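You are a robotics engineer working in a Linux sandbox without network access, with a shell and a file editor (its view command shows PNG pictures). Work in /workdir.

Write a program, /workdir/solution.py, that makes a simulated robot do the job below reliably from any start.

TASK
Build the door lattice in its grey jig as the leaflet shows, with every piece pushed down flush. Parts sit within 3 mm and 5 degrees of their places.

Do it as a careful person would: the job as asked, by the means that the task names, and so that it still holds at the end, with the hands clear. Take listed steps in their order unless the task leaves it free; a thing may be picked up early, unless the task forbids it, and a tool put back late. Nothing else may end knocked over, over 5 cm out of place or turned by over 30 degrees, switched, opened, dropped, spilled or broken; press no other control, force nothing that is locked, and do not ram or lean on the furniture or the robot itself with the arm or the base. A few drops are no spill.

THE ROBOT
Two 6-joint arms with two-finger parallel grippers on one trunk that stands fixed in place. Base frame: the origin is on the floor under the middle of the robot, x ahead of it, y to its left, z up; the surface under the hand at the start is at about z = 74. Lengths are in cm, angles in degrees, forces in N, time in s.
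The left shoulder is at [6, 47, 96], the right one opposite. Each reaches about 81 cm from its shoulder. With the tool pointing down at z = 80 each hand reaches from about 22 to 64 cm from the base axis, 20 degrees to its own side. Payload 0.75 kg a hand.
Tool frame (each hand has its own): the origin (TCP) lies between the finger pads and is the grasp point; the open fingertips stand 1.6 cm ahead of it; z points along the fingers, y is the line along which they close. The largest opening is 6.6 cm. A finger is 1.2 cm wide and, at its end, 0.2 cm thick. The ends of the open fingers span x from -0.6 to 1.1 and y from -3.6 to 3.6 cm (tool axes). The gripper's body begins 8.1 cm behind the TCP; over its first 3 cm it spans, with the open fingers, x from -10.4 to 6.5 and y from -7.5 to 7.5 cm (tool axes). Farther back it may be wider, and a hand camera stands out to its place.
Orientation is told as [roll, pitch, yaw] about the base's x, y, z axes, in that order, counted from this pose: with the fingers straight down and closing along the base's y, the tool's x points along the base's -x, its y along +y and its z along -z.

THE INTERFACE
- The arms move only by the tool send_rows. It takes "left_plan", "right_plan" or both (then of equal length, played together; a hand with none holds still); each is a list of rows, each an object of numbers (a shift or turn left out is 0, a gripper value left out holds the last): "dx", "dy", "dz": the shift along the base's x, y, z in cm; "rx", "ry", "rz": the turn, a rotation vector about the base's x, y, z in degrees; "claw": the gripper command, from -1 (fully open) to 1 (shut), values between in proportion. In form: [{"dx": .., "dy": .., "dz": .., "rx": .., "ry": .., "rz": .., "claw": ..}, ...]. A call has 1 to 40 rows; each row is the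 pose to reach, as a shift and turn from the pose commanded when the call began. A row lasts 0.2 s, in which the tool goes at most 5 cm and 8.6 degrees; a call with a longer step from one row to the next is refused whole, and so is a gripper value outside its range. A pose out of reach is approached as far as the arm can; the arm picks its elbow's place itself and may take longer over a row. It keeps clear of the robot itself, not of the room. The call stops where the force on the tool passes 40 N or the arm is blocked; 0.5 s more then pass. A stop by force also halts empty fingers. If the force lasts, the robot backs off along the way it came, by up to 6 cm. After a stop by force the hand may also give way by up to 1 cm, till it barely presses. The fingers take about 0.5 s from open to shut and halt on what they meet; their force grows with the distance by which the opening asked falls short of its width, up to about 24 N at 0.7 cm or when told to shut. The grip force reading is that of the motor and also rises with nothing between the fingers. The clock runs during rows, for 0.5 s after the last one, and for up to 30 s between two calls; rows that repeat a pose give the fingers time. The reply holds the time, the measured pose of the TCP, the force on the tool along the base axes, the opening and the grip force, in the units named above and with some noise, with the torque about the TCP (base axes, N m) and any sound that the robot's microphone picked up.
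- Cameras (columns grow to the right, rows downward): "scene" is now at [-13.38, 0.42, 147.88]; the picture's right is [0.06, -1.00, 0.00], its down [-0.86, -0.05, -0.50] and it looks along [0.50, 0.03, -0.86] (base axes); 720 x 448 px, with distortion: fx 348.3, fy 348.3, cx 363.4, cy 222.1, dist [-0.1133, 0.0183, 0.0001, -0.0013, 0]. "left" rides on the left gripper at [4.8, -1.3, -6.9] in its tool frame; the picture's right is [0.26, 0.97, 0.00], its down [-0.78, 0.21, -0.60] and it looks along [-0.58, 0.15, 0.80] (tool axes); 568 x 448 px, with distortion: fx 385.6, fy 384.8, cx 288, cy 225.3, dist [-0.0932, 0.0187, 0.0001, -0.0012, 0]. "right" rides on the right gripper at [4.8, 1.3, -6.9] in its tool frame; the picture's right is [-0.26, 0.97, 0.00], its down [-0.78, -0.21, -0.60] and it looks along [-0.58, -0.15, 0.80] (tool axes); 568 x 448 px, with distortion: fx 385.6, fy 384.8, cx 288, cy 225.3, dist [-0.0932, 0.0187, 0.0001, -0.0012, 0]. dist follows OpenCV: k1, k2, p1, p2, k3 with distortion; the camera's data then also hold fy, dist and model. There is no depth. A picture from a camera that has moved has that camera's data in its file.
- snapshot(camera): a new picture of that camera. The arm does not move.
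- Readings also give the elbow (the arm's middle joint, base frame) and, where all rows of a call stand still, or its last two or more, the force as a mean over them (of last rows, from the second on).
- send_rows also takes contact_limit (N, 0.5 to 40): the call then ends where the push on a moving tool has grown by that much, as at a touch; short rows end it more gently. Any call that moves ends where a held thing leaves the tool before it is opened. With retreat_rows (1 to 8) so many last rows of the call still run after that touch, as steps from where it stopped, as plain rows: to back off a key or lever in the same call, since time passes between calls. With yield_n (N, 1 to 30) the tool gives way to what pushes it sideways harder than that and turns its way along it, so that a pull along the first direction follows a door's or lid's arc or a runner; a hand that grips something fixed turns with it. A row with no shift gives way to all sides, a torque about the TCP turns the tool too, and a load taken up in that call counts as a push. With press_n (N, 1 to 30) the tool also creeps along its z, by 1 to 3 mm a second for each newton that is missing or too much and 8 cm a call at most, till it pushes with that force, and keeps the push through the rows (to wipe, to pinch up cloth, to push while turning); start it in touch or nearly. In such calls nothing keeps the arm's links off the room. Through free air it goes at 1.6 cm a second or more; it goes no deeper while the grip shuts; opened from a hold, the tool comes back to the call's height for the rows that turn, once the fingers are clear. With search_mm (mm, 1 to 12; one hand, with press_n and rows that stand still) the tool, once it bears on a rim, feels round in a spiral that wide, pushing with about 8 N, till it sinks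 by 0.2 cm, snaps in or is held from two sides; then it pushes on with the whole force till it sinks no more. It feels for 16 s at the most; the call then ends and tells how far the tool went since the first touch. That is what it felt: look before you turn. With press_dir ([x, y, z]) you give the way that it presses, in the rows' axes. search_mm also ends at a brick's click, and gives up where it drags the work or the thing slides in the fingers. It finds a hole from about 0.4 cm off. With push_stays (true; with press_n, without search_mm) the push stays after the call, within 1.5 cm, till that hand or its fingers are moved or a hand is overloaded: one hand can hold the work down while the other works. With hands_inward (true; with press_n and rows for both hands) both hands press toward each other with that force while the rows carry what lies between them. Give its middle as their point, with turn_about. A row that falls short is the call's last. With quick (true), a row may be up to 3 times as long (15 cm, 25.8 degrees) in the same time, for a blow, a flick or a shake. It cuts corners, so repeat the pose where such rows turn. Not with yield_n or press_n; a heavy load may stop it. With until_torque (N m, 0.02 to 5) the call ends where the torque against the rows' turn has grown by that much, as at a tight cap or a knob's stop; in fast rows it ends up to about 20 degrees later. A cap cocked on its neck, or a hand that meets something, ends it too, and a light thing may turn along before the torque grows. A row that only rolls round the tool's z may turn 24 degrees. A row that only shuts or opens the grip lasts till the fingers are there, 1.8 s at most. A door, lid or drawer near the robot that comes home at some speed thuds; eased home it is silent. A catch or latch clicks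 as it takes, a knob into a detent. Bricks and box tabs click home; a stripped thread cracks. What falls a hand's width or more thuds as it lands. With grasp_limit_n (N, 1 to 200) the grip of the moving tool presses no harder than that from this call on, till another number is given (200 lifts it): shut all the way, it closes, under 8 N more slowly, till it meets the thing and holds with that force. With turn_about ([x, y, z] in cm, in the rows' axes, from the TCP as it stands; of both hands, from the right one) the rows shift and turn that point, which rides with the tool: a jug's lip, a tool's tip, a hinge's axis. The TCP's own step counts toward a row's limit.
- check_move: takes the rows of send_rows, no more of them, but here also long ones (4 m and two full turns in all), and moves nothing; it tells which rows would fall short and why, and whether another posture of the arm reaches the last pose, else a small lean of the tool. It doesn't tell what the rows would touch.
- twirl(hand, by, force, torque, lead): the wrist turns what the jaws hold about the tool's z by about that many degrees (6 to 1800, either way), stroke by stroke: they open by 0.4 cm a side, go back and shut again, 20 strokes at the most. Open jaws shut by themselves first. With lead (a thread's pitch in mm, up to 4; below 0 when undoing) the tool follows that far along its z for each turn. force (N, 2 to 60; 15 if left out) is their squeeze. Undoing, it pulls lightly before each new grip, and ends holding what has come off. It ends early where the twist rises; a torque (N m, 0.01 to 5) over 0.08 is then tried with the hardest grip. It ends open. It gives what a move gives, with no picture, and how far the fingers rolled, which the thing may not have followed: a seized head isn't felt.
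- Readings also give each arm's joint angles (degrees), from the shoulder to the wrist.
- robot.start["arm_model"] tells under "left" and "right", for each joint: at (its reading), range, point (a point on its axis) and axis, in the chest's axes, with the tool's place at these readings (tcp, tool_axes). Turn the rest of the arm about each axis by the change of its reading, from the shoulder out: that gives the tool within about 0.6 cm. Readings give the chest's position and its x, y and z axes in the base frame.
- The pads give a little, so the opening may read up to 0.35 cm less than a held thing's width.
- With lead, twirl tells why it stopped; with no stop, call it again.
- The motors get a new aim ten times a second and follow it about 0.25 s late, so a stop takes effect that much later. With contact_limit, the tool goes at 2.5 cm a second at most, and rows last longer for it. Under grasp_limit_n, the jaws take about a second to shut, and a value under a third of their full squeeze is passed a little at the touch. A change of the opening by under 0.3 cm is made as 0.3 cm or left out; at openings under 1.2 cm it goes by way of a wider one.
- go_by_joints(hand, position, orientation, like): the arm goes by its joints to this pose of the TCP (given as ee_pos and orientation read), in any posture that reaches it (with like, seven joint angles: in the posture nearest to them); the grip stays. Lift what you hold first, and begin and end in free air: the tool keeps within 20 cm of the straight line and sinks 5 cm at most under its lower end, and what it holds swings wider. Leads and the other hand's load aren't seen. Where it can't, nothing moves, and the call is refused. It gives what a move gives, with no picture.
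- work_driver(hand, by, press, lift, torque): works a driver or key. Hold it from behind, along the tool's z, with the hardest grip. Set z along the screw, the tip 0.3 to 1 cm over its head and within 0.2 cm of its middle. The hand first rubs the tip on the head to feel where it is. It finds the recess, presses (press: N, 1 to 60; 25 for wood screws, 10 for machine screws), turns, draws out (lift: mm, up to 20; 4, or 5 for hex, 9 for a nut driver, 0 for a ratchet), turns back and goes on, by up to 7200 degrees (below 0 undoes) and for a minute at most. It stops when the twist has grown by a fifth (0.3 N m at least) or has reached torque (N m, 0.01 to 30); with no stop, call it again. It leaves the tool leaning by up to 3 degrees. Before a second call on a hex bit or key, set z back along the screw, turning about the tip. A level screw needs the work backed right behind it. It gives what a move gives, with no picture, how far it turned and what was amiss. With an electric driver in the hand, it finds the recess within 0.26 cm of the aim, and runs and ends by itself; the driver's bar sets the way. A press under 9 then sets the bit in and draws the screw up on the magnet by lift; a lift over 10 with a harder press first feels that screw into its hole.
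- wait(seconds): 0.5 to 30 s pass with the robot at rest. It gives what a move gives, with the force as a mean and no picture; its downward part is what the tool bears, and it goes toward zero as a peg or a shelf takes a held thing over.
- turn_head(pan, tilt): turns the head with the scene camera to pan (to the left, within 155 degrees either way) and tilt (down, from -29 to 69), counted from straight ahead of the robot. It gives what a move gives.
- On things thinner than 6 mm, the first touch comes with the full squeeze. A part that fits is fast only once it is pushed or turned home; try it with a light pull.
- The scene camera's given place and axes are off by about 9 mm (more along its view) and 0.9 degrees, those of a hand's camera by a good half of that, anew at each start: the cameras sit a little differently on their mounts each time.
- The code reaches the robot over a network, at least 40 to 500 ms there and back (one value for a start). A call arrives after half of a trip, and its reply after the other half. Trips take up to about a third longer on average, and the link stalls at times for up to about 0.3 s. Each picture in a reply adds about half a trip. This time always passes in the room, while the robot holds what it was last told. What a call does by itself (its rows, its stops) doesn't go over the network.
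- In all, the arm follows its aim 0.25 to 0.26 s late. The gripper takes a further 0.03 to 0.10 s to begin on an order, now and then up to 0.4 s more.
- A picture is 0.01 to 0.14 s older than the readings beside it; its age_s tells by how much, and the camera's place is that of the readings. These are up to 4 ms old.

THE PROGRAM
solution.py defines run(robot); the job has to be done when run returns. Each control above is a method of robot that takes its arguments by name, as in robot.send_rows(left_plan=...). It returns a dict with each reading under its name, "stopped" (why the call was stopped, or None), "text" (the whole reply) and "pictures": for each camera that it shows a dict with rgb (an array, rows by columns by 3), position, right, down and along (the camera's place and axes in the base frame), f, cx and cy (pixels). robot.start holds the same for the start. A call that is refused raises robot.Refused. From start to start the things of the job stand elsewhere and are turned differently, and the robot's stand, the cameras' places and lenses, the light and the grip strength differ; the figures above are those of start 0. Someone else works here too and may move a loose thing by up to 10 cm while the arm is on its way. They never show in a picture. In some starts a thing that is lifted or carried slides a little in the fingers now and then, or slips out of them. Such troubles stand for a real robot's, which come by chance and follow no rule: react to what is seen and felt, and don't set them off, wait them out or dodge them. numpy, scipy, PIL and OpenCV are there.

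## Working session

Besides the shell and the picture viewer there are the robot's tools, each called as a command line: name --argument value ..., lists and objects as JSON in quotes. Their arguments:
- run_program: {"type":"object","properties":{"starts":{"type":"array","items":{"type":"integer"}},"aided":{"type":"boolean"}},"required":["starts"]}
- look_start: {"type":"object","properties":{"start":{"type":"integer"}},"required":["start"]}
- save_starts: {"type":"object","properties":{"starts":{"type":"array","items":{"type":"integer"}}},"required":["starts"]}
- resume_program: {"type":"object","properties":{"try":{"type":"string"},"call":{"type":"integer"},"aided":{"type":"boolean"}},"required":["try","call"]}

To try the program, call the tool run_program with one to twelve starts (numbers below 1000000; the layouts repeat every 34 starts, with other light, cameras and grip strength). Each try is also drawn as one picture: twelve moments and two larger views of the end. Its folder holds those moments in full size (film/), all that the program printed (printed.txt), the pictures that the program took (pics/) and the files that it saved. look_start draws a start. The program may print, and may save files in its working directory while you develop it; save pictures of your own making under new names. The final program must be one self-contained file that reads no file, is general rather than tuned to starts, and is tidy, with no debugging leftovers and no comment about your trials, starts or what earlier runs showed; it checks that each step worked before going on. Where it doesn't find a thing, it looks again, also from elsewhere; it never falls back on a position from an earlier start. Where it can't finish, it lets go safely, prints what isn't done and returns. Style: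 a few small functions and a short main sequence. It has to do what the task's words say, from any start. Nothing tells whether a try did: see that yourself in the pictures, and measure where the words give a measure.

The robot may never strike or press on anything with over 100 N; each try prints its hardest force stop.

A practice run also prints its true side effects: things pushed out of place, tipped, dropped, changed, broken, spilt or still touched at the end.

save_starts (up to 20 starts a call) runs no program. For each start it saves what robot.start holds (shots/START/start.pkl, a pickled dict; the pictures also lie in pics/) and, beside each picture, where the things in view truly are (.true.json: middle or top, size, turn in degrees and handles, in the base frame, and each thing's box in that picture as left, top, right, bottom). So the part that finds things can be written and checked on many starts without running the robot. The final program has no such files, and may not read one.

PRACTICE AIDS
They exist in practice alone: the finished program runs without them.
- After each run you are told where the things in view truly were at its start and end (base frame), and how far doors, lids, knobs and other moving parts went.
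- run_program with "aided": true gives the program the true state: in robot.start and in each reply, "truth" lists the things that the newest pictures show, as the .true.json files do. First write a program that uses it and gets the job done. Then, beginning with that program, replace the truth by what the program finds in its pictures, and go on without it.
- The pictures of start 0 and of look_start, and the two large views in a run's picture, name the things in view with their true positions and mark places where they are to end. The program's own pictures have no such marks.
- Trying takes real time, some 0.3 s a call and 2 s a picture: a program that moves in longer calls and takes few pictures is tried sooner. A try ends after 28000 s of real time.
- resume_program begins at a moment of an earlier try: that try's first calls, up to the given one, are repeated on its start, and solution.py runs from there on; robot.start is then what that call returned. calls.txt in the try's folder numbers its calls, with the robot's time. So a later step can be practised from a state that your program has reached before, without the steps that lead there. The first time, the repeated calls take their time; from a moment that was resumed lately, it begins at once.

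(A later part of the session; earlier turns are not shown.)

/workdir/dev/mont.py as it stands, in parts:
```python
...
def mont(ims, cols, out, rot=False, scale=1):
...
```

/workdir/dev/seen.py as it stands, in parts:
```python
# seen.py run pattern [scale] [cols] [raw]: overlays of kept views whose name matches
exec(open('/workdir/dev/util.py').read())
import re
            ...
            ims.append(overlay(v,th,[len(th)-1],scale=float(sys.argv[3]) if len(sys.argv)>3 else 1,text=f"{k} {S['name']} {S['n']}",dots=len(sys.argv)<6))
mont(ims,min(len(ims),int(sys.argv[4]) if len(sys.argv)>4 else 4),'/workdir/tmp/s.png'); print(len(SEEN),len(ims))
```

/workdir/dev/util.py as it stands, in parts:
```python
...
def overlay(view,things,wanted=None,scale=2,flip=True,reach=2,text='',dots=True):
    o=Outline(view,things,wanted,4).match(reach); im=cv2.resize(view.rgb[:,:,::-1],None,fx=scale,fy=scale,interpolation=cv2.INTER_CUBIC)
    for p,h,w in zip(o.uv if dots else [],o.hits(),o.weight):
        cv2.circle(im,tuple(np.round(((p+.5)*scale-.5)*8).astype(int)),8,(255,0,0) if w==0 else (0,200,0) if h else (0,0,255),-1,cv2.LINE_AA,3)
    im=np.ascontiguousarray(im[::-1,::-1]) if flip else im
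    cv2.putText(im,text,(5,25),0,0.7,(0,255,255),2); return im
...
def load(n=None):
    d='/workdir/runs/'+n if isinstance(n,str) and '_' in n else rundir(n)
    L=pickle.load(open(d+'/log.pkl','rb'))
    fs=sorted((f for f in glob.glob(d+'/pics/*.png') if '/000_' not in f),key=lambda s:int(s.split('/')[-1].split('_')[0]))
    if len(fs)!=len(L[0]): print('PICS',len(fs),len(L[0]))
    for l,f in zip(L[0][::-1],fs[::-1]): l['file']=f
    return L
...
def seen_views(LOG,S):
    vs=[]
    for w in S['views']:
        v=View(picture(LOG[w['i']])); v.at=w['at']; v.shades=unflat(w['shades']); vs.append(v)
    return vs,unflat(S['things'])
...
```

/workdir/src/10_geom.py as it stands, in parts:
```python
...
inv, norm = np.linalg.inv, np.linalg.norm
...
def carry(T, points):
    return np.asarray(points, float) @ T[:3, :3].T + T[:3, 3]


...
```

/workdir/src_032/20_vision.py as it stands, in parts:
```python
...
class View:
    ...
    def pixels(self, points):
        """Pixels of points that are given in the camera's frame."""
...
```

```bash
cd /workdir; for s in 8 10 12 13 14 15; do echo "-- $s"; grep -B2 -m2 "STOP.*force" runs/037_start$s/dbg.txt | cut -c1-125; done; python3 dev/k3.py 037_start14 'bar 1' 4;  python3 dev/k3.py 037_start14 'bar 3' 5; python3 dev/k3.py 037_start15 'bar 1' 4
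```

```text
-- 8
      # 95 call 1055
      settle [0.07 0.   0.22]
   STOP 1059 stopped in row 1 (right hand): the force on the tool passed its limit at 40 N (the readings are from after the s
-- 10
      settle [-1.19  0.27  0.09]
      settle [-1.12  0.29 -0.  ]
   STOP 674 stopped in row 18 (right hand): the force on the tool passed its limit at 40 N (the readings are from after the s
-- 12
      press 16 [-0.06  0.04  0.7 ]
      press 26 [-0.06 -0.02  0.25]
   STOP 642 stopped in row 3 (right hand): the force on the tool passed its limit at 40 N (the readings are from after the st
-- 13
      settle [-0.12 -0.06  0.07]
      settle [-0.02 -0.06 -0.01]
   STOP 766 stopped in row 1 (right hand): the force on the tool passed its limit at 40 N (the readings are from after the st
-- 14
      settle [-0.21 -0.1  -0.42]
      settle [0.28 0.48 1.1 ]
   STOP 89 stopped in row 6 (right hand): the force on the tool passed its limit at 40 N (the readings are from after the sto
--
      # 80 call 904
      settle [ 0.06 -0.06  0.11]
   STOP 908 stopped in row 1 (right hand): the force on the tool passed its limit at 40 N (the readings are from after the st
-- 15
      # 69 call 819
      settle [-0.01 -0.09  0.16]
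   STOP 823 stopped in row 1 (right hand): the force on the tool passed its limit at 40 N (the readings are from after the st
--
      # 84 call 929
      settle [0.03 0.   0.15]
   STOP 933 stopped in row 1 (right hand): the force on the tool passed its limit at 40 N (the readings are from after the st
== 037_start14 bar 1
left (0, 0, 0, 0, 10) ->-19.,0. c18.0: M0 0.98(-0.5,17.5,-1.01 y-0 p-0 r0) g1.1 S1 0.91(-19.0,-0.1,3.08 y-90 p-0 r1)
right (0, 11.3, 0.4, 90, 30) ->10.2,0. c13.7: M2 0.99(-19.1,0.0,-1.31 y-90 p-0 r-0) g0.86 S3 0.9(10.5,-0.1,2.99 y-91 p0 r3) !!STOP 89 stopped in row 6 (right hand): the force on the tool passed its limit at 40 N (the readings are from a S4 0.88(-19.2,-0.1,2.87 y-89 p0 r-0)
right (0, 11.3, 0.4, 90, 34) ->10.2,0. c13.9: M5 1.0(-19.0,0.0,-1.31 y-90 p0 r-0) g0.86 S6 0.9(10.4,-0.1,2.99 y-90 p0 r3) M7 0.98(10.2,0.0,-0.12 y90 p-0 r-1)
== 037_start14 bar 3
left (0, 6.7, 0.0, 180, 20) ->-3.3,0. c3.6: M13 0.97(-0.5,24.3,-1.01 y-0 p0 r0) g0.49 DROP(-2.9,1.3,3.09 y96 p1 r1) T: is not in the fingers M14 0.65(-2.7,1.0,0.37 y95 p2 r-0) k0.95 M15 0.82(-2.0,0.3,-0.22 y-86 p-1 r0)
right (0, 6.7, 0.0, 180, 10) ->-3.3,0. c2.9: M16 0.83(-2.0,0.2,-0.23 y-86 p-1 r-180)
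left (180, -6.7, 0.0, 0, 25) ->-19.,0. c5.5: M17 0.83(-2.1,0.4,-0.23 y-86 p-1 r-180) g0.0 T: is not in the fingers M18 0.4(-3.2,-0.4,-0.64 y-79 p-2 r3) k0.9 M19 0.71(-3.0,0.9,-0.12 y-79 p-2 r-90)
left (90, -6.7, 0.0, 0, 25) ->-19.,0. c5.2: M20 0.72(-3.0,0.9,-0.10 y-79 p-2 r-90) g1.48 S21 0.82(-18.8,-0.3,3.00 y-179 p-1 r-44)
right (0, 6.7, 0.0, 180, 0) ->-3.3,0. c2.9: g0.51 S22 0.87(-3.1,-0.3,2.41 y-90 p3 r0) M23 1.0(-3.3,0.1,-0.12 y90 p-0 r0)
== 037_start15 bar 1
left (0, 0, 0, 180, 10) ->-19.,0. c18.8: M0 0.98(-0.5,17.5,-1.01 y-0 p-0 r0) g1.12 DROP(-19.2,-0.1,2.81 y90 p0 r0) T: is not in the fingers M1 0.79(-17.7,-0.2,-1.69 y90 p0 r-18) k0.99 M2 0.89(-17.9,-0.2,-1.50 y-90 p0 r-88)
right (90, 1.5, 0.0, 0, 0) ->-19.,0. c1.8: M3 0.99(-17.9,-0.1,-1.59 y-90 p-0 r-90) g1.49 S4 0.99(-19.1,0.0,3.04 y-4 p3 r-46)
left (0, 5.2, 0.0, 180, 0) ->-19.,0. c19.4: g1.12 S5 0.74(-19.3,-0.1,3.01 y90 p-0 r-1)
right (0, 11.3, 0.4, 90, 38) ->10.2,0. c14.5: M6 0.97(-18.9,0.0,-1.31 y90 p0 r0) g0.87 S7 0.83(10.5,-0.3,3.12 y-89 p-0 r1) M8 0.96(10.1,0.0,-0.13 y90 p-0 r1)
```

```bash
cd /workdir; cat dev/seen.py | head -20; cat > dev/s2.py <<'EOF'
# s2.py half scale cols run:k:view[:raw] ... : crops around the measured piece, with its outline
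exec(open('/workdir/dev/util.py').read())
ims=[];C={}; half,scale=int(sys.argv[1]),int(sys.argv[2])
for a in sys.argv[4:]:
    run,k,i,*raw=a.split(':')
    if run not in C: C[run]=load(run)
    vs,th=seen_views(C[run][0],C[run][4][int(k)]); v=vs[int(i)]
    im=overlay(v,th,[len(th)-1],scale,False,dots=not raw)
    u=(v.pixels(carry(inv(v.at),th[-1][1][:3,3]))*scale).astype(int); h=half*scale
    im=cv2.copyMakeBorder(im,h,h,h,h,0); u=np.clip(u,0,np.array(im.shape[1::-1])-2*h-1)
    im=np.ascontiguousarray(im[u[1]:u[1]+2*h,u[0]:u[0]+2*h][::-1,::-1]); cv2.putText(im,a[4:],(5,20),0,0.6,(0,255,255),2); ims.append(im)
mont(ims,int(sys.argv[3]),'/workdir/tmp/s.png')
EOF
python3 dev/s2.py 110 2 3 037_start14:87:0 037_start14:88:0 037_start14:88:1 037_start14:56:1 037_start13:88:0 037_start10:43:0
```

```text
# seen.py run pattern [scale] [cols] [raw]: overlays of kept views whose name matches
exec(open('/workdir/dev/util.py').read())
import re
LOG,MOV,KEEP,start,SEEN,POINTS=load(sys.argv[1])
ims=[]
for k,S in enumerate(SEEN):
    vs,th=seen_views(LOG,S)
    for i,v in enumerate(vs):
        if re.search(sys.argv[2],f"#{k} {S['name']} v{i}"):
            ims.append(overlay(v,th,[len(th)-1],scale=float(sys.argv[3]) if len(sys.argv)>3 else 1,text=f"{k} {S['name']} {S['n']}",dots=len(sys.argv)<6))
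mont(ims,min(len(ims),int(sys.argv[4]) if len(sys.argv)>4 else 4),'/workdir/tmp/s.png'); print(len(SEEN),len(ims))
```

View /workdir/tmp/s.png

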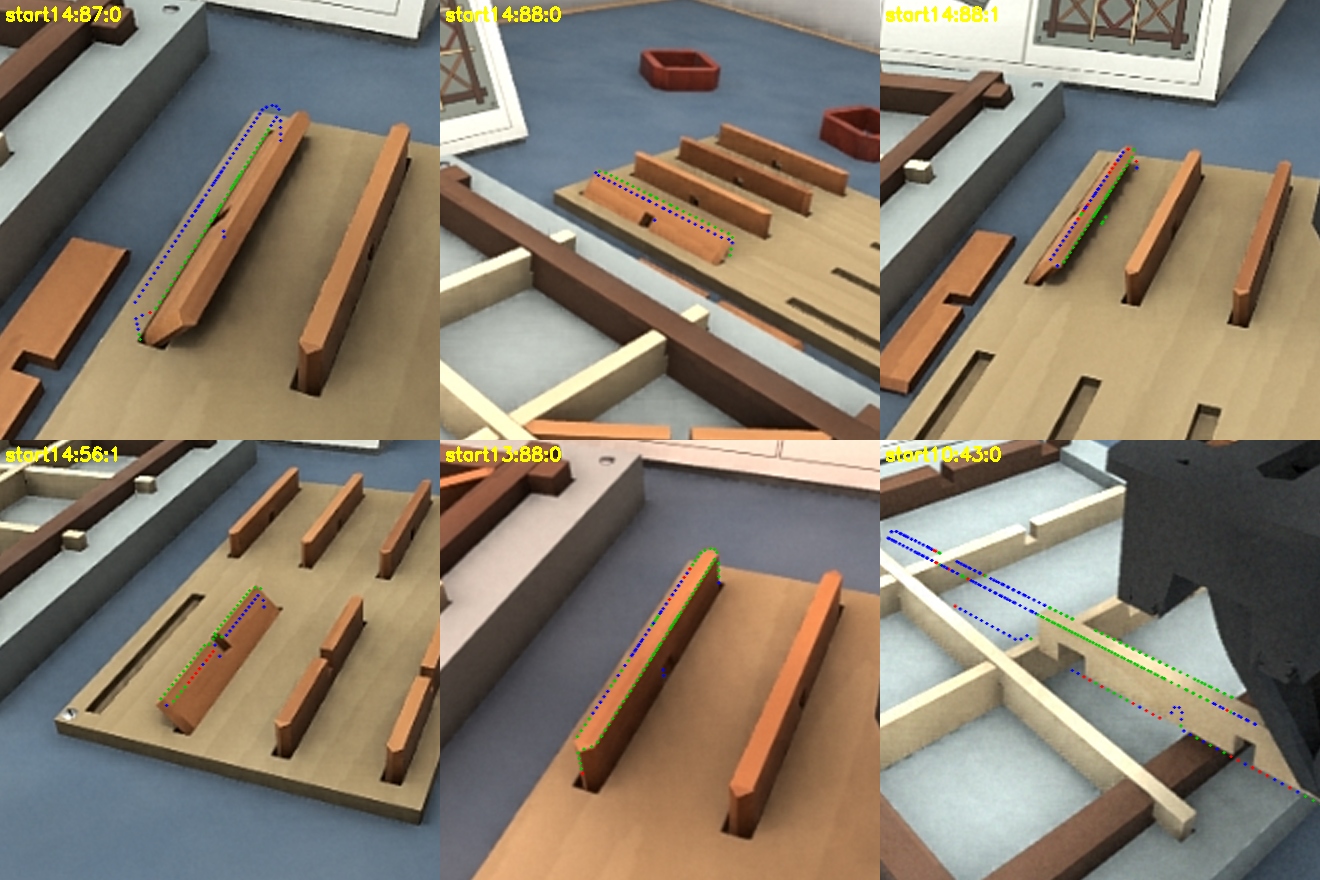

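```bash
cd /workdir && wc -l src/*.py && cat src/10_geom.py src/20_vision.py
```

```text
  261 src/10_geom.py
  280 src/20_vision.py
  226 src/30_arm.py
   64 src/40_survey.py
  135 src/50_holds.py
  127 src/60_bench.py
  335 src/70_moves.py
   44 src/80_main.py
 1472 total
"""Builds the door lattice in its jig.

Lengths are in cm and angles in degrees. Poses are 4 x 4 matrices in the jig's frame: its origin
is the middle of the jig at the height of the rim, x points away from the robot and y to its left.
"""
import cv2
import numpy as np
from scipy.optimize import least_squares
from scipy.spatial.transform import Rotation

inv, norm = np.linalg.inv, np.linalg.norm


class Trouble(Exception):
    """A step did not work out."""


# ------------------------------------------------------------------------------------ poses

def pose(x=0.0, y=0.0, z=0.0, rx=0.0, ry=0.0, rz=0.0):
    """A shift and a turn, the turn given as a rotation vector."""
    T = np.eye(4)
    T[:3, :3] = cv2.Rodrigues(np.radians([rx, ry, rz]).astype(float))[0]
    T[:3, 3] = x, y, z
    return T


def frame(axes, origin):
    T = np.eye(4)
    T[:3, :3] = Rotation.from_matrix(axes).as_matrix()
    T[:3, 3] = origin
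    return T


def six(T):
    """The six numbers from which pose() makes T."""
    return np.r_[T[:3, 3], Rotation.from_matrix(T[:3, :3]).as_rotvec(degrees=True)]


def change(A, B):
    """The shift and the turn from A to B, along the outer axes."""
    return np.r_[B[:3, 3] - A[:3, 3], six(B @ inv(A))[3:]]


def changed(A, step):
    B = pose(0, 0, 0, *step[3:]) @ A
    B[:3, 3] = A[:3, 3] + step[:3]
    return B


def carry(T, points):
    return np.asarray(points, float) @ T[:3, :3].T + T[:3, 3]


def raised(T, height):
    return pose(z=height) @ T


def unit(v):
    return v / np.maximum(norm(v, axis=-1, keepdims=True), 1e-9)


def heading(v):
    return np.degrees(np.arctan2(v[1], v[0]))


# ------------------------------------------------------------------------------------ shapes

COLOUR = {'jig': (205, 216, 220), 'mat': (98, 122, 155), 'tray': (205, 178, 137),
          'dark': (138, 102, 84), 'light': (255, 238, 202), 'strip': (222, 150, 100),
          'ring': (175, 75, 62), 'robot': (20, 20, 20)}
HEIGHT = 1.6
FLOOR, TABLE, GROOVE = -0.9, -2.1, -1.8
INNER, OUTER, CELL = 3.3, 10.2, 6.6
WIDTH = {'dark': 1.2, 'light': 0.6, 'strip': 0.5, 'ring': 5.0}
LENGTH = {'dark': 23.6, 'light': 23.6, 'strip': 8.37, 'ring': 5.0}
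PLAY, RING_FLATS = 0.04, 5.92
TIP = np.array([0.34, 0.0, 1.57])


def ring_of(outline, z):
    return np.c_[outline, np.full(len(outline), z)]


def oblong(x0, x1, y0, y1):
    return np.array([[x0, y0], [x1, y0], [x1, y1], [x0, y1]], float)


def prism(outline, z0, z1, turn=0):
    return carry(pose(rz=turn), [ring_of(outline, z0), ring_of(outline, z1)])


def box(x0, x1, y0, y1, z0, z1, turn=0):
    return prism(oblong(x0, x1, y0, y1), z0, z1, turn)


class Shape:
    """Convex blocks of one colour, each given by the corners of its two end faces."""

    def __init__(self, kind, blocks):
        self.kind, self.colour = kind, np.array(COLOUR[kind], float)
        self.blocks = blocks
        self.planes, edges = [], []
        for low, high in blocks:
            low_next, high_next = np.roll(low, -1, 0), np.roll(high, -1, 0)
            ends = [np.cross(face[1] - face[0], face[2] - face[1]) for face in (low, high)]
            normals = unit(np.r_[np.cross(high_next - low, high - low_next), ends])
            points = np.r_[(low + high_next) / 2, low[:1], high[:1]]
            normals *= np.sign(((points - np.r_[low, high].mean(0)) * normals).sum(1))[:, None]
            self.planes.append((normals, (normals * points).sum(1)))
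            edges += [*zip(low, low_next), *zip(high, high_next), *zip(low, high)]
        self.edges = np.array(edges)

    def moved(self, T):
        return Shape(self.kind, [carry(T, block) for block in self.blocks])


def lap_cuts():
    """Where the laps of a bar, and the pockets of the jig, begin and end."""
    half = [OUTER + 0.6 + PLAY, OUTER - 0.6 - PLAY, INNER + 0.3 + PLAY, INNER - 0.3 - PLAY]
    return [-c for c in half] + half[::-1]


def jig_shape():
    cuts = lap_cuts()
    blocks = [box(-13.2, 13.2, -13.2, 13.2, TABLE, FLOOR)]
    for turn in (0, 90, 180, 270):
        blocks += [box(11.86, 13.2, -13.2, 13.2, TABLE, 0, turn),
                   box(cuts[7], 13.2, cuts[7], 13.2, TABLE, 0, turn)]
        blocks += [box(10.88, 12, cuts[i], cuts[i + 1], FLOOR, 0, turn) for i in (1, 3, 5)]
    return Shape('jig', blocks)


def lap_level(laps_up):
    return (-HEIGHT / 2, 0) if laps_up else (0, HEIGHT / 2)


def bar_shape(kind, laps_up):
    w, end = WIDTH[kind] / 2, LENGTH[kind] / 2
    cuts = [-end, *lap_cuts(), end]
    return Shape(kind, [box(-end, end, -w, w, *lap_level(laps_up))] +
                 [box(cuts[i], cuts[i + 1], -w, w, -HEIGHT / 2, HEIGHT / 2) for i in range(0, 10, 2)])


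def strip_shape(laps_up):
    w, end = WIDTH['strip'] / 2, LENGTH['strip'] / 2
    half = [[w + PLAY, -w], [end - w, -w], [end, 0], [end - w, w], [w + PLAY, w]]
    return Shape('strip', [box(-1, 1, -w, w, *lap_level(laps_up))] +
                 [prism(half, -HEIGHT / 2, HEIGHT / 2, turn) for turn in (0, 180)])


def ring_shape(out=WIDTH['ring'] / 2, wall=0.6):
    cut, hole = RING_FLATS / 2 ** 0.5 - out, out - wall
    mitre = (cut + out) / 2
    side = [[hole, -hole], [mitre, -mitre], [out, -cut], [out, cut], [mitre, mitre], [hole, hole]]
    return Shape('ring', [prism(side, -HEIGHT / 2, HEIGHT / 2, turn) for turn in (0, 90, 180, 270)])


def finger_blocks(margin=0.0):
    """The finger on the tool's +y side, as it stands when shut: its point, its middle and its root."""
    grow = margin * np.array([-1, 1, -1, 1])
    tip, neck, waist, root = (ring_of(oblong(*np.array(sides) + grow), z) for *sides, z in (
        (-0.14, 0.84, -0.01, 0.165, 1.53 + margin), (-1.3, 1.43, 0.32, 1.65, -1.5),
        (-2.0, 2.3, 0.42, 2.4, -2.6), (-3.0, 2.85, 0.55, 2.8, -4.0)))
    tip[1:3] += 0.029 * (tip - neck)[1:3]
    return [(tip, neck), (neck, waist), (waist, root), box(-3.0, 2.85, 0.55, 2.8, -8, -4.0)]


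TRAYS = [(-13.2, 12.2, 16.03, 43.43), (-12.77, 9.37, -29.5, -16.47)]
BENCH = [(jig_shape(), np.eye(4)),
         (Shape('tray', [box(*tray, TABLE, -1.4) for tray in TRAYS]), np.eye(4)),
         (Shape('mat', [box(-200, 200, -200, 200, TABLE - 1, TABLE)]), np.eye(4))]
FINGER_POINT, FINGER_SHADE = Shape('robot', finger_blocks()[:1]), Shape('robot', finger_blocks(0.06))
PALM = Shape('robot', [box(-2.7, 2.7, -7.7, 7.7, -11.3, -8), box(-3, 3, -3, 3, -23, -11),
                       box(-10.6, -3, -2.5, 2.5, -16.5, -10.3), box(2.7, 6.7, -2.5, 2.5, -9.3, -5.9)])


class Piece:
    """A piece of the lattice, where it is and where it belongs. Its x runs along it, its origin is its middle."""

    def __init__(self, name, kind, laps_up, at, lost=False):
        self.name, self.kind, self.laps_up = name, kind, laps_up
        self.at, self.lost, self.place = at, lost, None
        self.strayed, self.tried = False, []
        self.width, self.length = WIDTH[kind], LENGTH[kind]
        self.is_bar, self.is_ring = kind in ('dark', 'light'), kind == 'ring'
        self.shape = (ring_shape() if self.is_ring else
                      bar_shape(kind, laps_up) if self.is_bar else strip_shape(laps_up))
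        self.turns = [pose(rz=turn) for turn in range(0, 360, 90 if self.is_ring else 180)]
        self.ends = np.array([carry(turn, (self.length / 2, 0, 0)) for turn in self.turns])
        self.core = np.concatenate([carry(turn, np.linspace((2.2, -1.6, 0), (2.2, 1.6, 0), 4) if self.is_ring else
                                          np.linspace((0.06, 0, 0), (0.47, 0, 0), 7) * self.length) for turn in self.turns])

    def alike(self, at):
        """The poses in which it looks the same as in this one."""
        return [at @ turn for turn in self.turns]

    def aligned(self):
        """Where it is, told with its x as near as can be to that of its place."""
        return max(self.alike(self.at), key=lambda at: at[:3, 0] @ self.place[:3, 0])

    def rolls(self):
        return (0,) if self.is_ring else (0, 90, -90, 180)

    def roll(self):
        """The turn about its length that brings the side which is now up to where its top is."""
        return max(self.rolls(), key=lambda roll: (self.at @ pose(rx=roll))[2, 2])

    def untwist(self):
        """Leaves out of its pose the slight roll that closing fingers take out."""
        if not self.is_ring:
            self.at = self.at @ pose(rx=-heading((self.at @ pose(rx=self.roll()))[2, 2:0:-1]))

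    def section(self, roll):
        """Its width and height when it lies with such a roll."""
        return (HEIGHT, self.width) if roll % 180 else (self.width, HEIGHT)

    def misfit(self):
        """How far its ends stray sideways from their places, and how high each stands above its place."""
        misses = carry(self.aligned(), self.ends) - carry(self.place, self.ends)
        return norm(misses[:, :2], axis=1).max() if self.at[2, 2] > 0.85 else np.inf, misses[:, 2]

    def spread(self, along, aside, up):
        """Doubts about its pose, from those about the place of its ends."""
        pitch, yaw = np.degrees([up, aside]) / (self.length / 2)
        return np.array([along, aside, up, pitch if self.is_ring else min(10 * up, 3), pitch, yaw])

    def is_flush(self, within=0.17):
        stray, heights = self.misfit()
        return stray < 0.3 and heights.max() < within

    def has_entered(self):
        """Whether it has found its joints, so that a push would send it home."""
        stray, heights = self.misfit()
        if not self.is_bar:
            return stray < 0.25 and heights.mean() < 1.45
        if self.laps_up:
            return stray < 0.25 and heights.max() < 0.5
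        return abs(self.at[2, 1]) < 0.15 and heights.mean() < (1.45 if stray < 0.13 else 1.12) and stray < 0.25


def kit():
    """The bars and strips, each in its groove, and the rings, which have yet to be found."""
    z = GROOVE + HEIGHT / 2
    bars = [Piece(f'bar {i + 1}', 'dark' if i % 4 in (0, 3) else 'light', i < 4, pose(-0.5, y, z))
            for i, y in enumerate((17.5, 21.03, 24.3, 27.83, 31.62, 35.15, 38.42, 41.96))]
    strips = [Piece(f'strip {i + 1}', 'strip', i < 4, pose(-7.7 if i < 4 else 4.3, -17.6 - 3.595 * (i % 4), z))
              for i in range(8)]
    pieces = bars + strips + [Piece(f'ring {i + 1}', 'ring', True, pose(0, -35, z), lost=True) for i in range(4)]
    for piece, place in zip(pieces, leaflet()):
        piece.place = place
    return pieces


def leaflet():
    """The places in the leaflet's order: lower bars, upper bars, lower strips, upper strips, rings."""
    z, lines = FLOOR + HEIGHT / 2, (OUTER, INNER, -INNER, -OUTER)
    corners = [(x, y) for x in (CELL, -CELL) for y in (CELL, -CELL)]
    return ([pose(x, 0, z, rz=90) for x in lines] + [pose(0, y, z) for y in lines] +
            [pose(x, y, z, rz=heading((x, y)) + turn) for turn in (0, 90) for x, y in corners] +
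            [pose(x, y, z, rz=45) for x, y in ((CELL, 0), (0, CELL), (0, -CELL), (-CELL, 0))])


# ------------------------------------------------------------------------------------ seeing

UNSEEN = 0.25
HUE_BOOST = 3.0 * np.eye(3) - 2.0 / 3


class View:
    """A picture, with the pose that the robot reads for its camera and the pose found for it."""

    def __init__(self, picture):
        self.rgb = picture['rgb']
        self.image = cv2.GaussianBlur(self.rgb.astype(np.float32), (0, 0), 0.7)
        self.focus = np.array([picture['f'], picture.get('fy', picture['f'])], float)
        self.centre = np.array([picture['cx'], picture['cy']], float)
        self.dist = np.array(picture.get('dist', np.zeros(5)), float)
        self.read = frame(np.c_[picture['right'], picture['down'], picture['along']], picture['position'])
        self.at = self.read
        self.shades = []

    def pixels(self, points):
        """Pixels of points that are given in the camera's frame."""
        depth = np.maximum(points[..., 2], 1e-2)
        x, y = points[..., 0] / depth, points[..., 1] / depth
        k1, k2, p1, p2, _ = self.dist
        r2 = np.minimum(x * x + y * y, 2.5)
        radial = 1 + r2 * (k1 + k2 * r2)
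        return np.stack([x * radial + 2 * p1 * x * y + p2 * (r2 + 2 * x * x),
                         y * radial + 2 * p2 * x * y + p1 * (r2 + 2 * y * y)], -1) * self.focus + self.centre

    def rays(self, step):
        """The rays (x, y, 1) of every so many pixels."""
        uv = np.stack(np.meshgrid(*(np.arange(0.0, size, step) for size in self.rgb.shape[1::-1])), -1)
        matrix = np.r_[np.c_[np.diag(self.focus), self.centre], [[0, 0, 1]]]
        return cv2.convertPointsToHomogeneous(cv2.undistortPoints(uv.reshape(-1, 1, 2), matrix, self.dist))[:, 0]

    def from_above(self, xs, ys, z):
        """The picture as it falls on a level grid; black where the camera does not see it."""
        x, y = np.meshgrid(xs, ys, indexing='ij')
        uv = self.pixels(carry(inv(self.at), np.stack([x, y, np.full_like(x, z)], -1))).astype(np.float32)
        return cv2.remap(self.image, uv, None, cv2.INTER_LINEAR)


def lookup(image, uv):
    return cv2.remap(image, uv.astype(np.float32), None, cv2.INTER_LINEAR, borderMode=cv2.BORDER_REPLICATE)


def cast(things, camera, rays):
    """For rays (x, y, 1) in the camera's frame: the depth, the expected colour and the thing they meet."""
    depth, colour, owner = np.full(len(rays), 1e4), np.zeros((len(rays), 3)), np.full(len(rays), -1)
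    for index, (shape, at) in enumerate(things):
        local = inv(camera) @ at
        eye = inv(local)[:3, 3]
        for block, (normals, offsets) in zip(shape.blocks, shape.planes):
            corners = carry(local, block).reshape(-1, 3)
            near = np.arange(len(rays) if corners[:, 2].max() > 0 else 0)
            if corners[:, 2].min() > 0.1:
                flat = corners[:, :2] / corners[:, 2:]
                (x0, y0), (x1, y1) = flat.min(0), flat.max(0)
                near = np.flatnonzero((rays[:, 0] > x0) & (rays[:, 0] < x1) & (rays[:, 1] > y0) & (rays[:, 1] < y1))
            if not len(near):
                continue
            slope = rays[near] @ local[:3, :3] @ normals.T + 1e-12
            reach = (offsets - normals @ eye) / slope
            entry = np.where(slope < 0, reach, -1e9)
            enter, leave = entry.max(1), np.where(slope > 0, reach, 1e9).min(1)
            hit = (enter > 0) & (enter < leave) & (enter < depth[near])
            light = 0.5 + 0.5 * np.clip(normals @ at[2, :3], -0.5, 1)
            depth[near[hit]], owner[near[hit]] = enter[hit], index
            colour[near[hit]] = shape.colour * light[entry.argmax(1)[hit], None]
    return depth, colour, owner


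def edge_points(view, shape, at, spacing):
    """Points along the edges of a shape that fall inside the picture, and the edges' directions."""
    local = inv(view.at) @ at
    start, run = shape.edges[:, 0], shape.edges[:, 1] - shape.edges[:, 0]
    distance = np.maximum(norm(carry(local, start + run / 2), axis=1), 8)
    counts = np.clip(np.round(norm(run, axis=1) / distance * view.focus[0] / spacing), 1, 150).astype(int)
    counts[norm(run, axis=1) > 80] = 0
    edge = np.repeat(np.arange(len(run)), counts)
    share = (np.arange(len(edge)) - np.repeat(np.cumsum(counts) - counts, counts) + 0.5) / counts[edge]
    points = start[edge] + run[edge] * share[:, None]
    seen = carry(local, points)
    uv = view.pixels(seen)
    inside = ((seen[:, 2] > 1) & (norm(seen[:, :2], axis=1) < 1.4 * seen[:, 2]) &
              (uv > 4).all(1) & (uv < np.array(view.rgb.shape[1::-1]) - 5).all(1))
    return points[inside], seen[inside], unit(run[edge[inside]]) @ local[:3, :3].T


class Outline:
    """The points on the edges of things that should show in a view, and the colour step across each."""

    def __init__(self, view, things, wanted=None, spacing=5.0):
        wanted = range(len(things)) if wanted is None else wanted
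        parts = [edge_points(view, *things[i], spacing) for i in wanted]
        owner = np.repeat(wanted, [len(part[0]) for part in parts])
        points, seen, along = (np.concatenate(column) for column in zip(*parts))
        across = np.cross(unit(seen), along)
        side = unit(across) * norm(seen, axis=1, keepdims=True) / view.focus[0]
        rays = np.concatenate([seen + step * side for step in (-2, -0.05, 0.05, 2)])
        depth, colour, met = cast(things + view.shades, view.at, rays / rays[:, 2:])
        depth, colour, met = depth.reshape(4, -1), colour.reshape(4, -1, 3), met.reshape(4, -1)
        front = np.where(depth[1] < depth[2], met[1], met[2])
        good = ((np.abs(np.minimum(depth[1], depth[2]) - seen[:, 2]) < 0.04) & (front == owner) &
                (met < len(things)).all(0) & (norm(across, axis=1) > 0.15) &
                (norm(colour[2] - colour[1], axis=1) > 25) &
                (norm(colour[0] - colour[1], axis=1) + norm(colour[3] - colour[2], axis=1) < 1))
        self.view, self.owner, self.points = view, owner[good], points[good]
        self.step = unit((colour[2] - colour[1])[good] @ HUE_BOOST) @ HUE_BOOST
        self.uv = view.pixels(seen[good])
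        tangent = unit(view.pixels(seen[good] + 0.01 * along[good]) - self.uv)
        normal = tangent[:, ::-1] * [1, -1]
        self.normal = normal * np.sign(((view.pixels(seen[good] + side[good]) - self.uv) * normal).sum(1))[:, None]
        self.world = np.zeros_like(self.points)
        for i in wanted:
            self.world[self.owner == i] = carry(things[i][1], self.points[self.owner == i])

    def match(self, reach):
        """Looks across each point, up to reach pixels, for the expected colour step."""
        self.found, self.weight = self.uv, np.zeros(len(self.uv))
        if not len(self.uv):
            return self
        offsets = np.arange(-reach - 1, reach + 1.01, 0.5)
        line = self.uv[:, None] + offsets[:, None] * self.normal[:, None]
        tangent = (self.normal[:, ::-1] * [1, -1])[:, None]
        profile = sum(lookup(self.view.image, line + k * tangent) for k in (-1, 0, 1)) / 3
        rise = ((profile[:, 2:] - profile[:, :-2]) * self.step[:, None]).sum(2)
        offsets = offsets[1:-1]
        best = (rise * np.exp(-0.5 * (offsets / (reach + 0.5)) ** 2))[:, 1:-1].argmax(1) + 1
        before, peak, after = (rise[np.arange(len(rise)), best + k] for k in (-1, 0, 1))
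        fine = 0.5 * (before - after) / np.minimum(before - 2 * peak + after, -1e-6)
        self.found = self.uv + (offsets[best] + 0.5 * np.clip(fine, -1, 1))[:, None] * self.normal
        self.weight = np.where((peak > 6) & (np.abs(fine) < 1), np.minimum(peak / 25, 1), 0)
        return self

    def misses(self, seen):
        """By how many pixels points in the camera's frame miss the edges that were found."""
        return ((self.view.pixels(seen) - self.found) * self.normal).sum(1)

    def hits(self):
        return (self.weight > 0) & (np.abs(((self.uv - self.found) * self.normal).sum(1)) < 1.0)

    def contrast(self, uv, blur):
        """How well the picture bears out the colour steps, for many sets of pixels at once."""
        image = cv2.GaussianBlur(self.view.image, (0, 0), blur)
        gap = 1.2 * blur * self.normal
        rise = ((lookup(image, uv + gap) - lookup(image, uv - gap)) * self.step).sum(-1)
        return np.tanh(rise / 50).sum(-1)


def scatter(points, steps):
    """Copies of the points, each copy moved by one row of steps."""
    turns = Rotation.from_rotvec(steps[:, 3:], degrees=True).as_matrix()
    return points @ turns.transpose(0, 2, 1) + steps[:, None, :3]


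def evolve(score, spread, rounds=6, crowd=1500):
    """The step of six numbers that scores best, by random search in a narrowing cloud."""
    random = np.random.default_rng(0)
    spread = np.array(spread, float)
    steps = random.normal(size=(crowd, 6)) * spread
    steps[0] = 0
    for k in range(rounds):
        elite = steps[np.argsort(-score(steps, 0.7 ** k))[:crowd // 40]]
        steps = np.r_[elite, np.repeat(elite, 19, 0) + random.normal(size=(19 * len(elite), 6)) * spread * 0.3 * 0.62 ** k]
    return elite[0]


def search_camera(view, things, spread, blur=6.0):
    """Moves the view's camera, from far off, to where the things fit the picture best."""
    outline = Outline(view, things, spacing=18)
    seen = carry(inv(view.at), outline.world)
    step = evolve(lambda steps, k: outline.contrast(view.pixels(scatter(seen, steps)), max(blur * k, 1)), spread)
    view.at = view.at @ inv(pose(*step))


def solve(residuals, spread, so_far, scale):
    """Robust Gauss-Newton steps, with each unknown held near -so_far by its spread."""
    x = np.zeros(len(spread))
    r = residuals(x)
    J = np.stack([(residuals(x + 1e-3 * e) - r) / 1e-3 for e in np.eye(len(x))], 1)
    hold = (0.5 / spread) ** 2
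    for _ in range(8):
        weight = 1 / (1 + ((r + J @ x) / scale) ** 2)
        x = -np.linalg.solve(J.T @ (J * weight[:, None]) + np.diag(hold), J.T @ (weight * r) + hold * so_far)
    return x


def fit_camera(view, things, spread=(0.1,) * 3 + (0.2,) * 3, reaches=(4, 2)):
    """Refines the view's camera on the edges of the things; gives the share of them that it finds."""
    so_far = np.zeros(6)
    for reach in reaches:
        outline = Outline(view, things).match(reach)
        seen = carry(inv(view.at), outline.world)
        step = solve(lambda x: outline.weight * outline.misses(carry(pose(*x), seen)),
                     np.array(spread), so_far, max(reach / 5, 0.4))
        view.at, so_far = view.at @ inv(pose(*step)), so_far + step
    hits = (outline.weight > 0) & (np.abs(outline.misses(carry(pose(*step), seen))) < 0.7)
    return hits.sum() / max(len(hits), 100)


def search_shape(views, things, shape, at, spread, blur=0.25):
    """The pose, within about spread of the given one, at which a shape fits the pictures best."""
    outlines = [Outline(view, things + [(shape, at)], [len(things)], spacing=8) for view in views]
    outlines = [outline for outline in outlines if len(outline.uv)]

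    def score(steps, k):
        total = -((steps / spread) ** 2).sum(1)
        for o in outlines:
            local = inv(o.view.at) @ at
            size = o.view.focus[0] / max(norm(local[:3, 3]), 8)
            total += o.contrast(o.view.pixels(carry(local, scatter(o.points, steps))), max(blur * size * k, 0.8))
        return total

    return at @ pose(*evolve(score, spread))


def fit_shape(views, things, shape, at, spread=(0.3,) * 3 + (3.0,) * 3, reaches=(6, 3, 2)):
    """Refines the pose of a shape on its edges; gives it with the share of them that it finds."""
    so_far = np.zeros(6)
    for reach in reaches:
        outlines = [Outline(view, things + [(shape, at)], [len(things)], 3).match(reach) for view in views]

        def misses(x):
            return np.concatenate([o.misses(carry(inv(o.view.at) @ at @ pose(*x), o.points)) for o in outlines])

        weight = np.concatenate([o.weight for o in outlines])
        step = solve(lambda x: weight * misses(x), np.array(spread) / 3, so_far, max(reach / 5, 0.5))
        hits = (weight > 0) & (np.abs(misses(step)) < 1.0)
        at, so_far = at @ pose(*step), so_far + step
    return at, hits.sum() / max(len(hits), 40)


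def locate(views, things, shape, guesses, spread):
    """The best fit of a shape near any of the guessed poses, and the share of its edges that show there."""
    fits = []
    for at in guesses:
        for scale in (1, 0.4) if max(spread[:3]) > 0.45 else (1,):
            at = search_shape(views, things, shape, at, scale * np.array(spread), 0.6 * scale * max(spread[:3]))
        fits.append(fit_shape(views, things, shape, at, spread, (3, 2, 2)))
    return max(fits, key=lambda fit: fit[1])


def tints(colours):
    """Colours as a brightness and two hues, in units that just tell the things here apart."""
    r, g, b = np.moveaxis(np.log(colours + 8), -1, 0)
    return np.stack([(r + g + b) / 1.5, (r - g) / 0.1, (g - b) / 0.1], -1)


def evidence(view, things, kind):
    """A map at half size of where a view shows the colour of a kind of piece, though no known thing has it there."""
    def unlike(colour):
        return np.min([norm(seen - tints(np.multiply(colour, light)), axis=2) for light in (0.3, 0.5, 0.75, 1)], 0)

    rays, seen = view.rays(2), tints(view.image[::2, ::2])
    depth, expected, owner = cast(things + view.shades, view.at, rays)
    x, y, _ = carry(view.at, rays * depth[:, None]).T
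    on_mat = (x > -33) & (x < (35 if kind == 'ring' else 14.5)) & (y > -59) & (y < 44)
    known, expected = ((owner < len(things)) & on_mat).reshape(seen.shape[:2]), tints(expected).reshape(seen.shape)
    seen -= np.median((seen - expected)[known], 0) if known.any() else 0
    rivals = [norm(seen - np.roll(expected, (i, j), (0, 1)), axis=2) for i in (-1, 0, 1) for j in (-1, 0, 1)]
    rivals.append(unlike(COLOUR['strip' if kind == 'ring' else 'ring']))
    found = np.clip(np.min(rivals, 0) - unlike(COLOUR[kind]), 0, 1).astype(np.float32)
    return np.where(known, cv2.morphologyEx(found, cv2.MORPH_OPEN, np.ones((2, 2))), np.float32(UNSEEN))


def search_colour(views, maps, points, at, spread):
    """The pose, within about spread of the given one, at which most of the points fall on evidence; and their share."""
    def score(steps, k):
        total = -0.003 * ((steps / spread) ** 2).sum(1)
        for view, found in zip(views, maps):
            uv = view.pixels(carry(inv(view.at) @ at, scatter(points, steps))).astype(np.float32) / 2
            blurred = cv2.GaussianBlur(found, (0, 0), max(5 * k, 1.5))
            total += cv2.remap(blurred, uv, None, cv2.INTER_LINEAR, borderValue=UNSEEN).mean(1)
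        return total / len(views)

    step = evolve(score, spread, rounds=10, crowd=16000)
    return at @ pose(*step), score(step[None], 0)[0]
```

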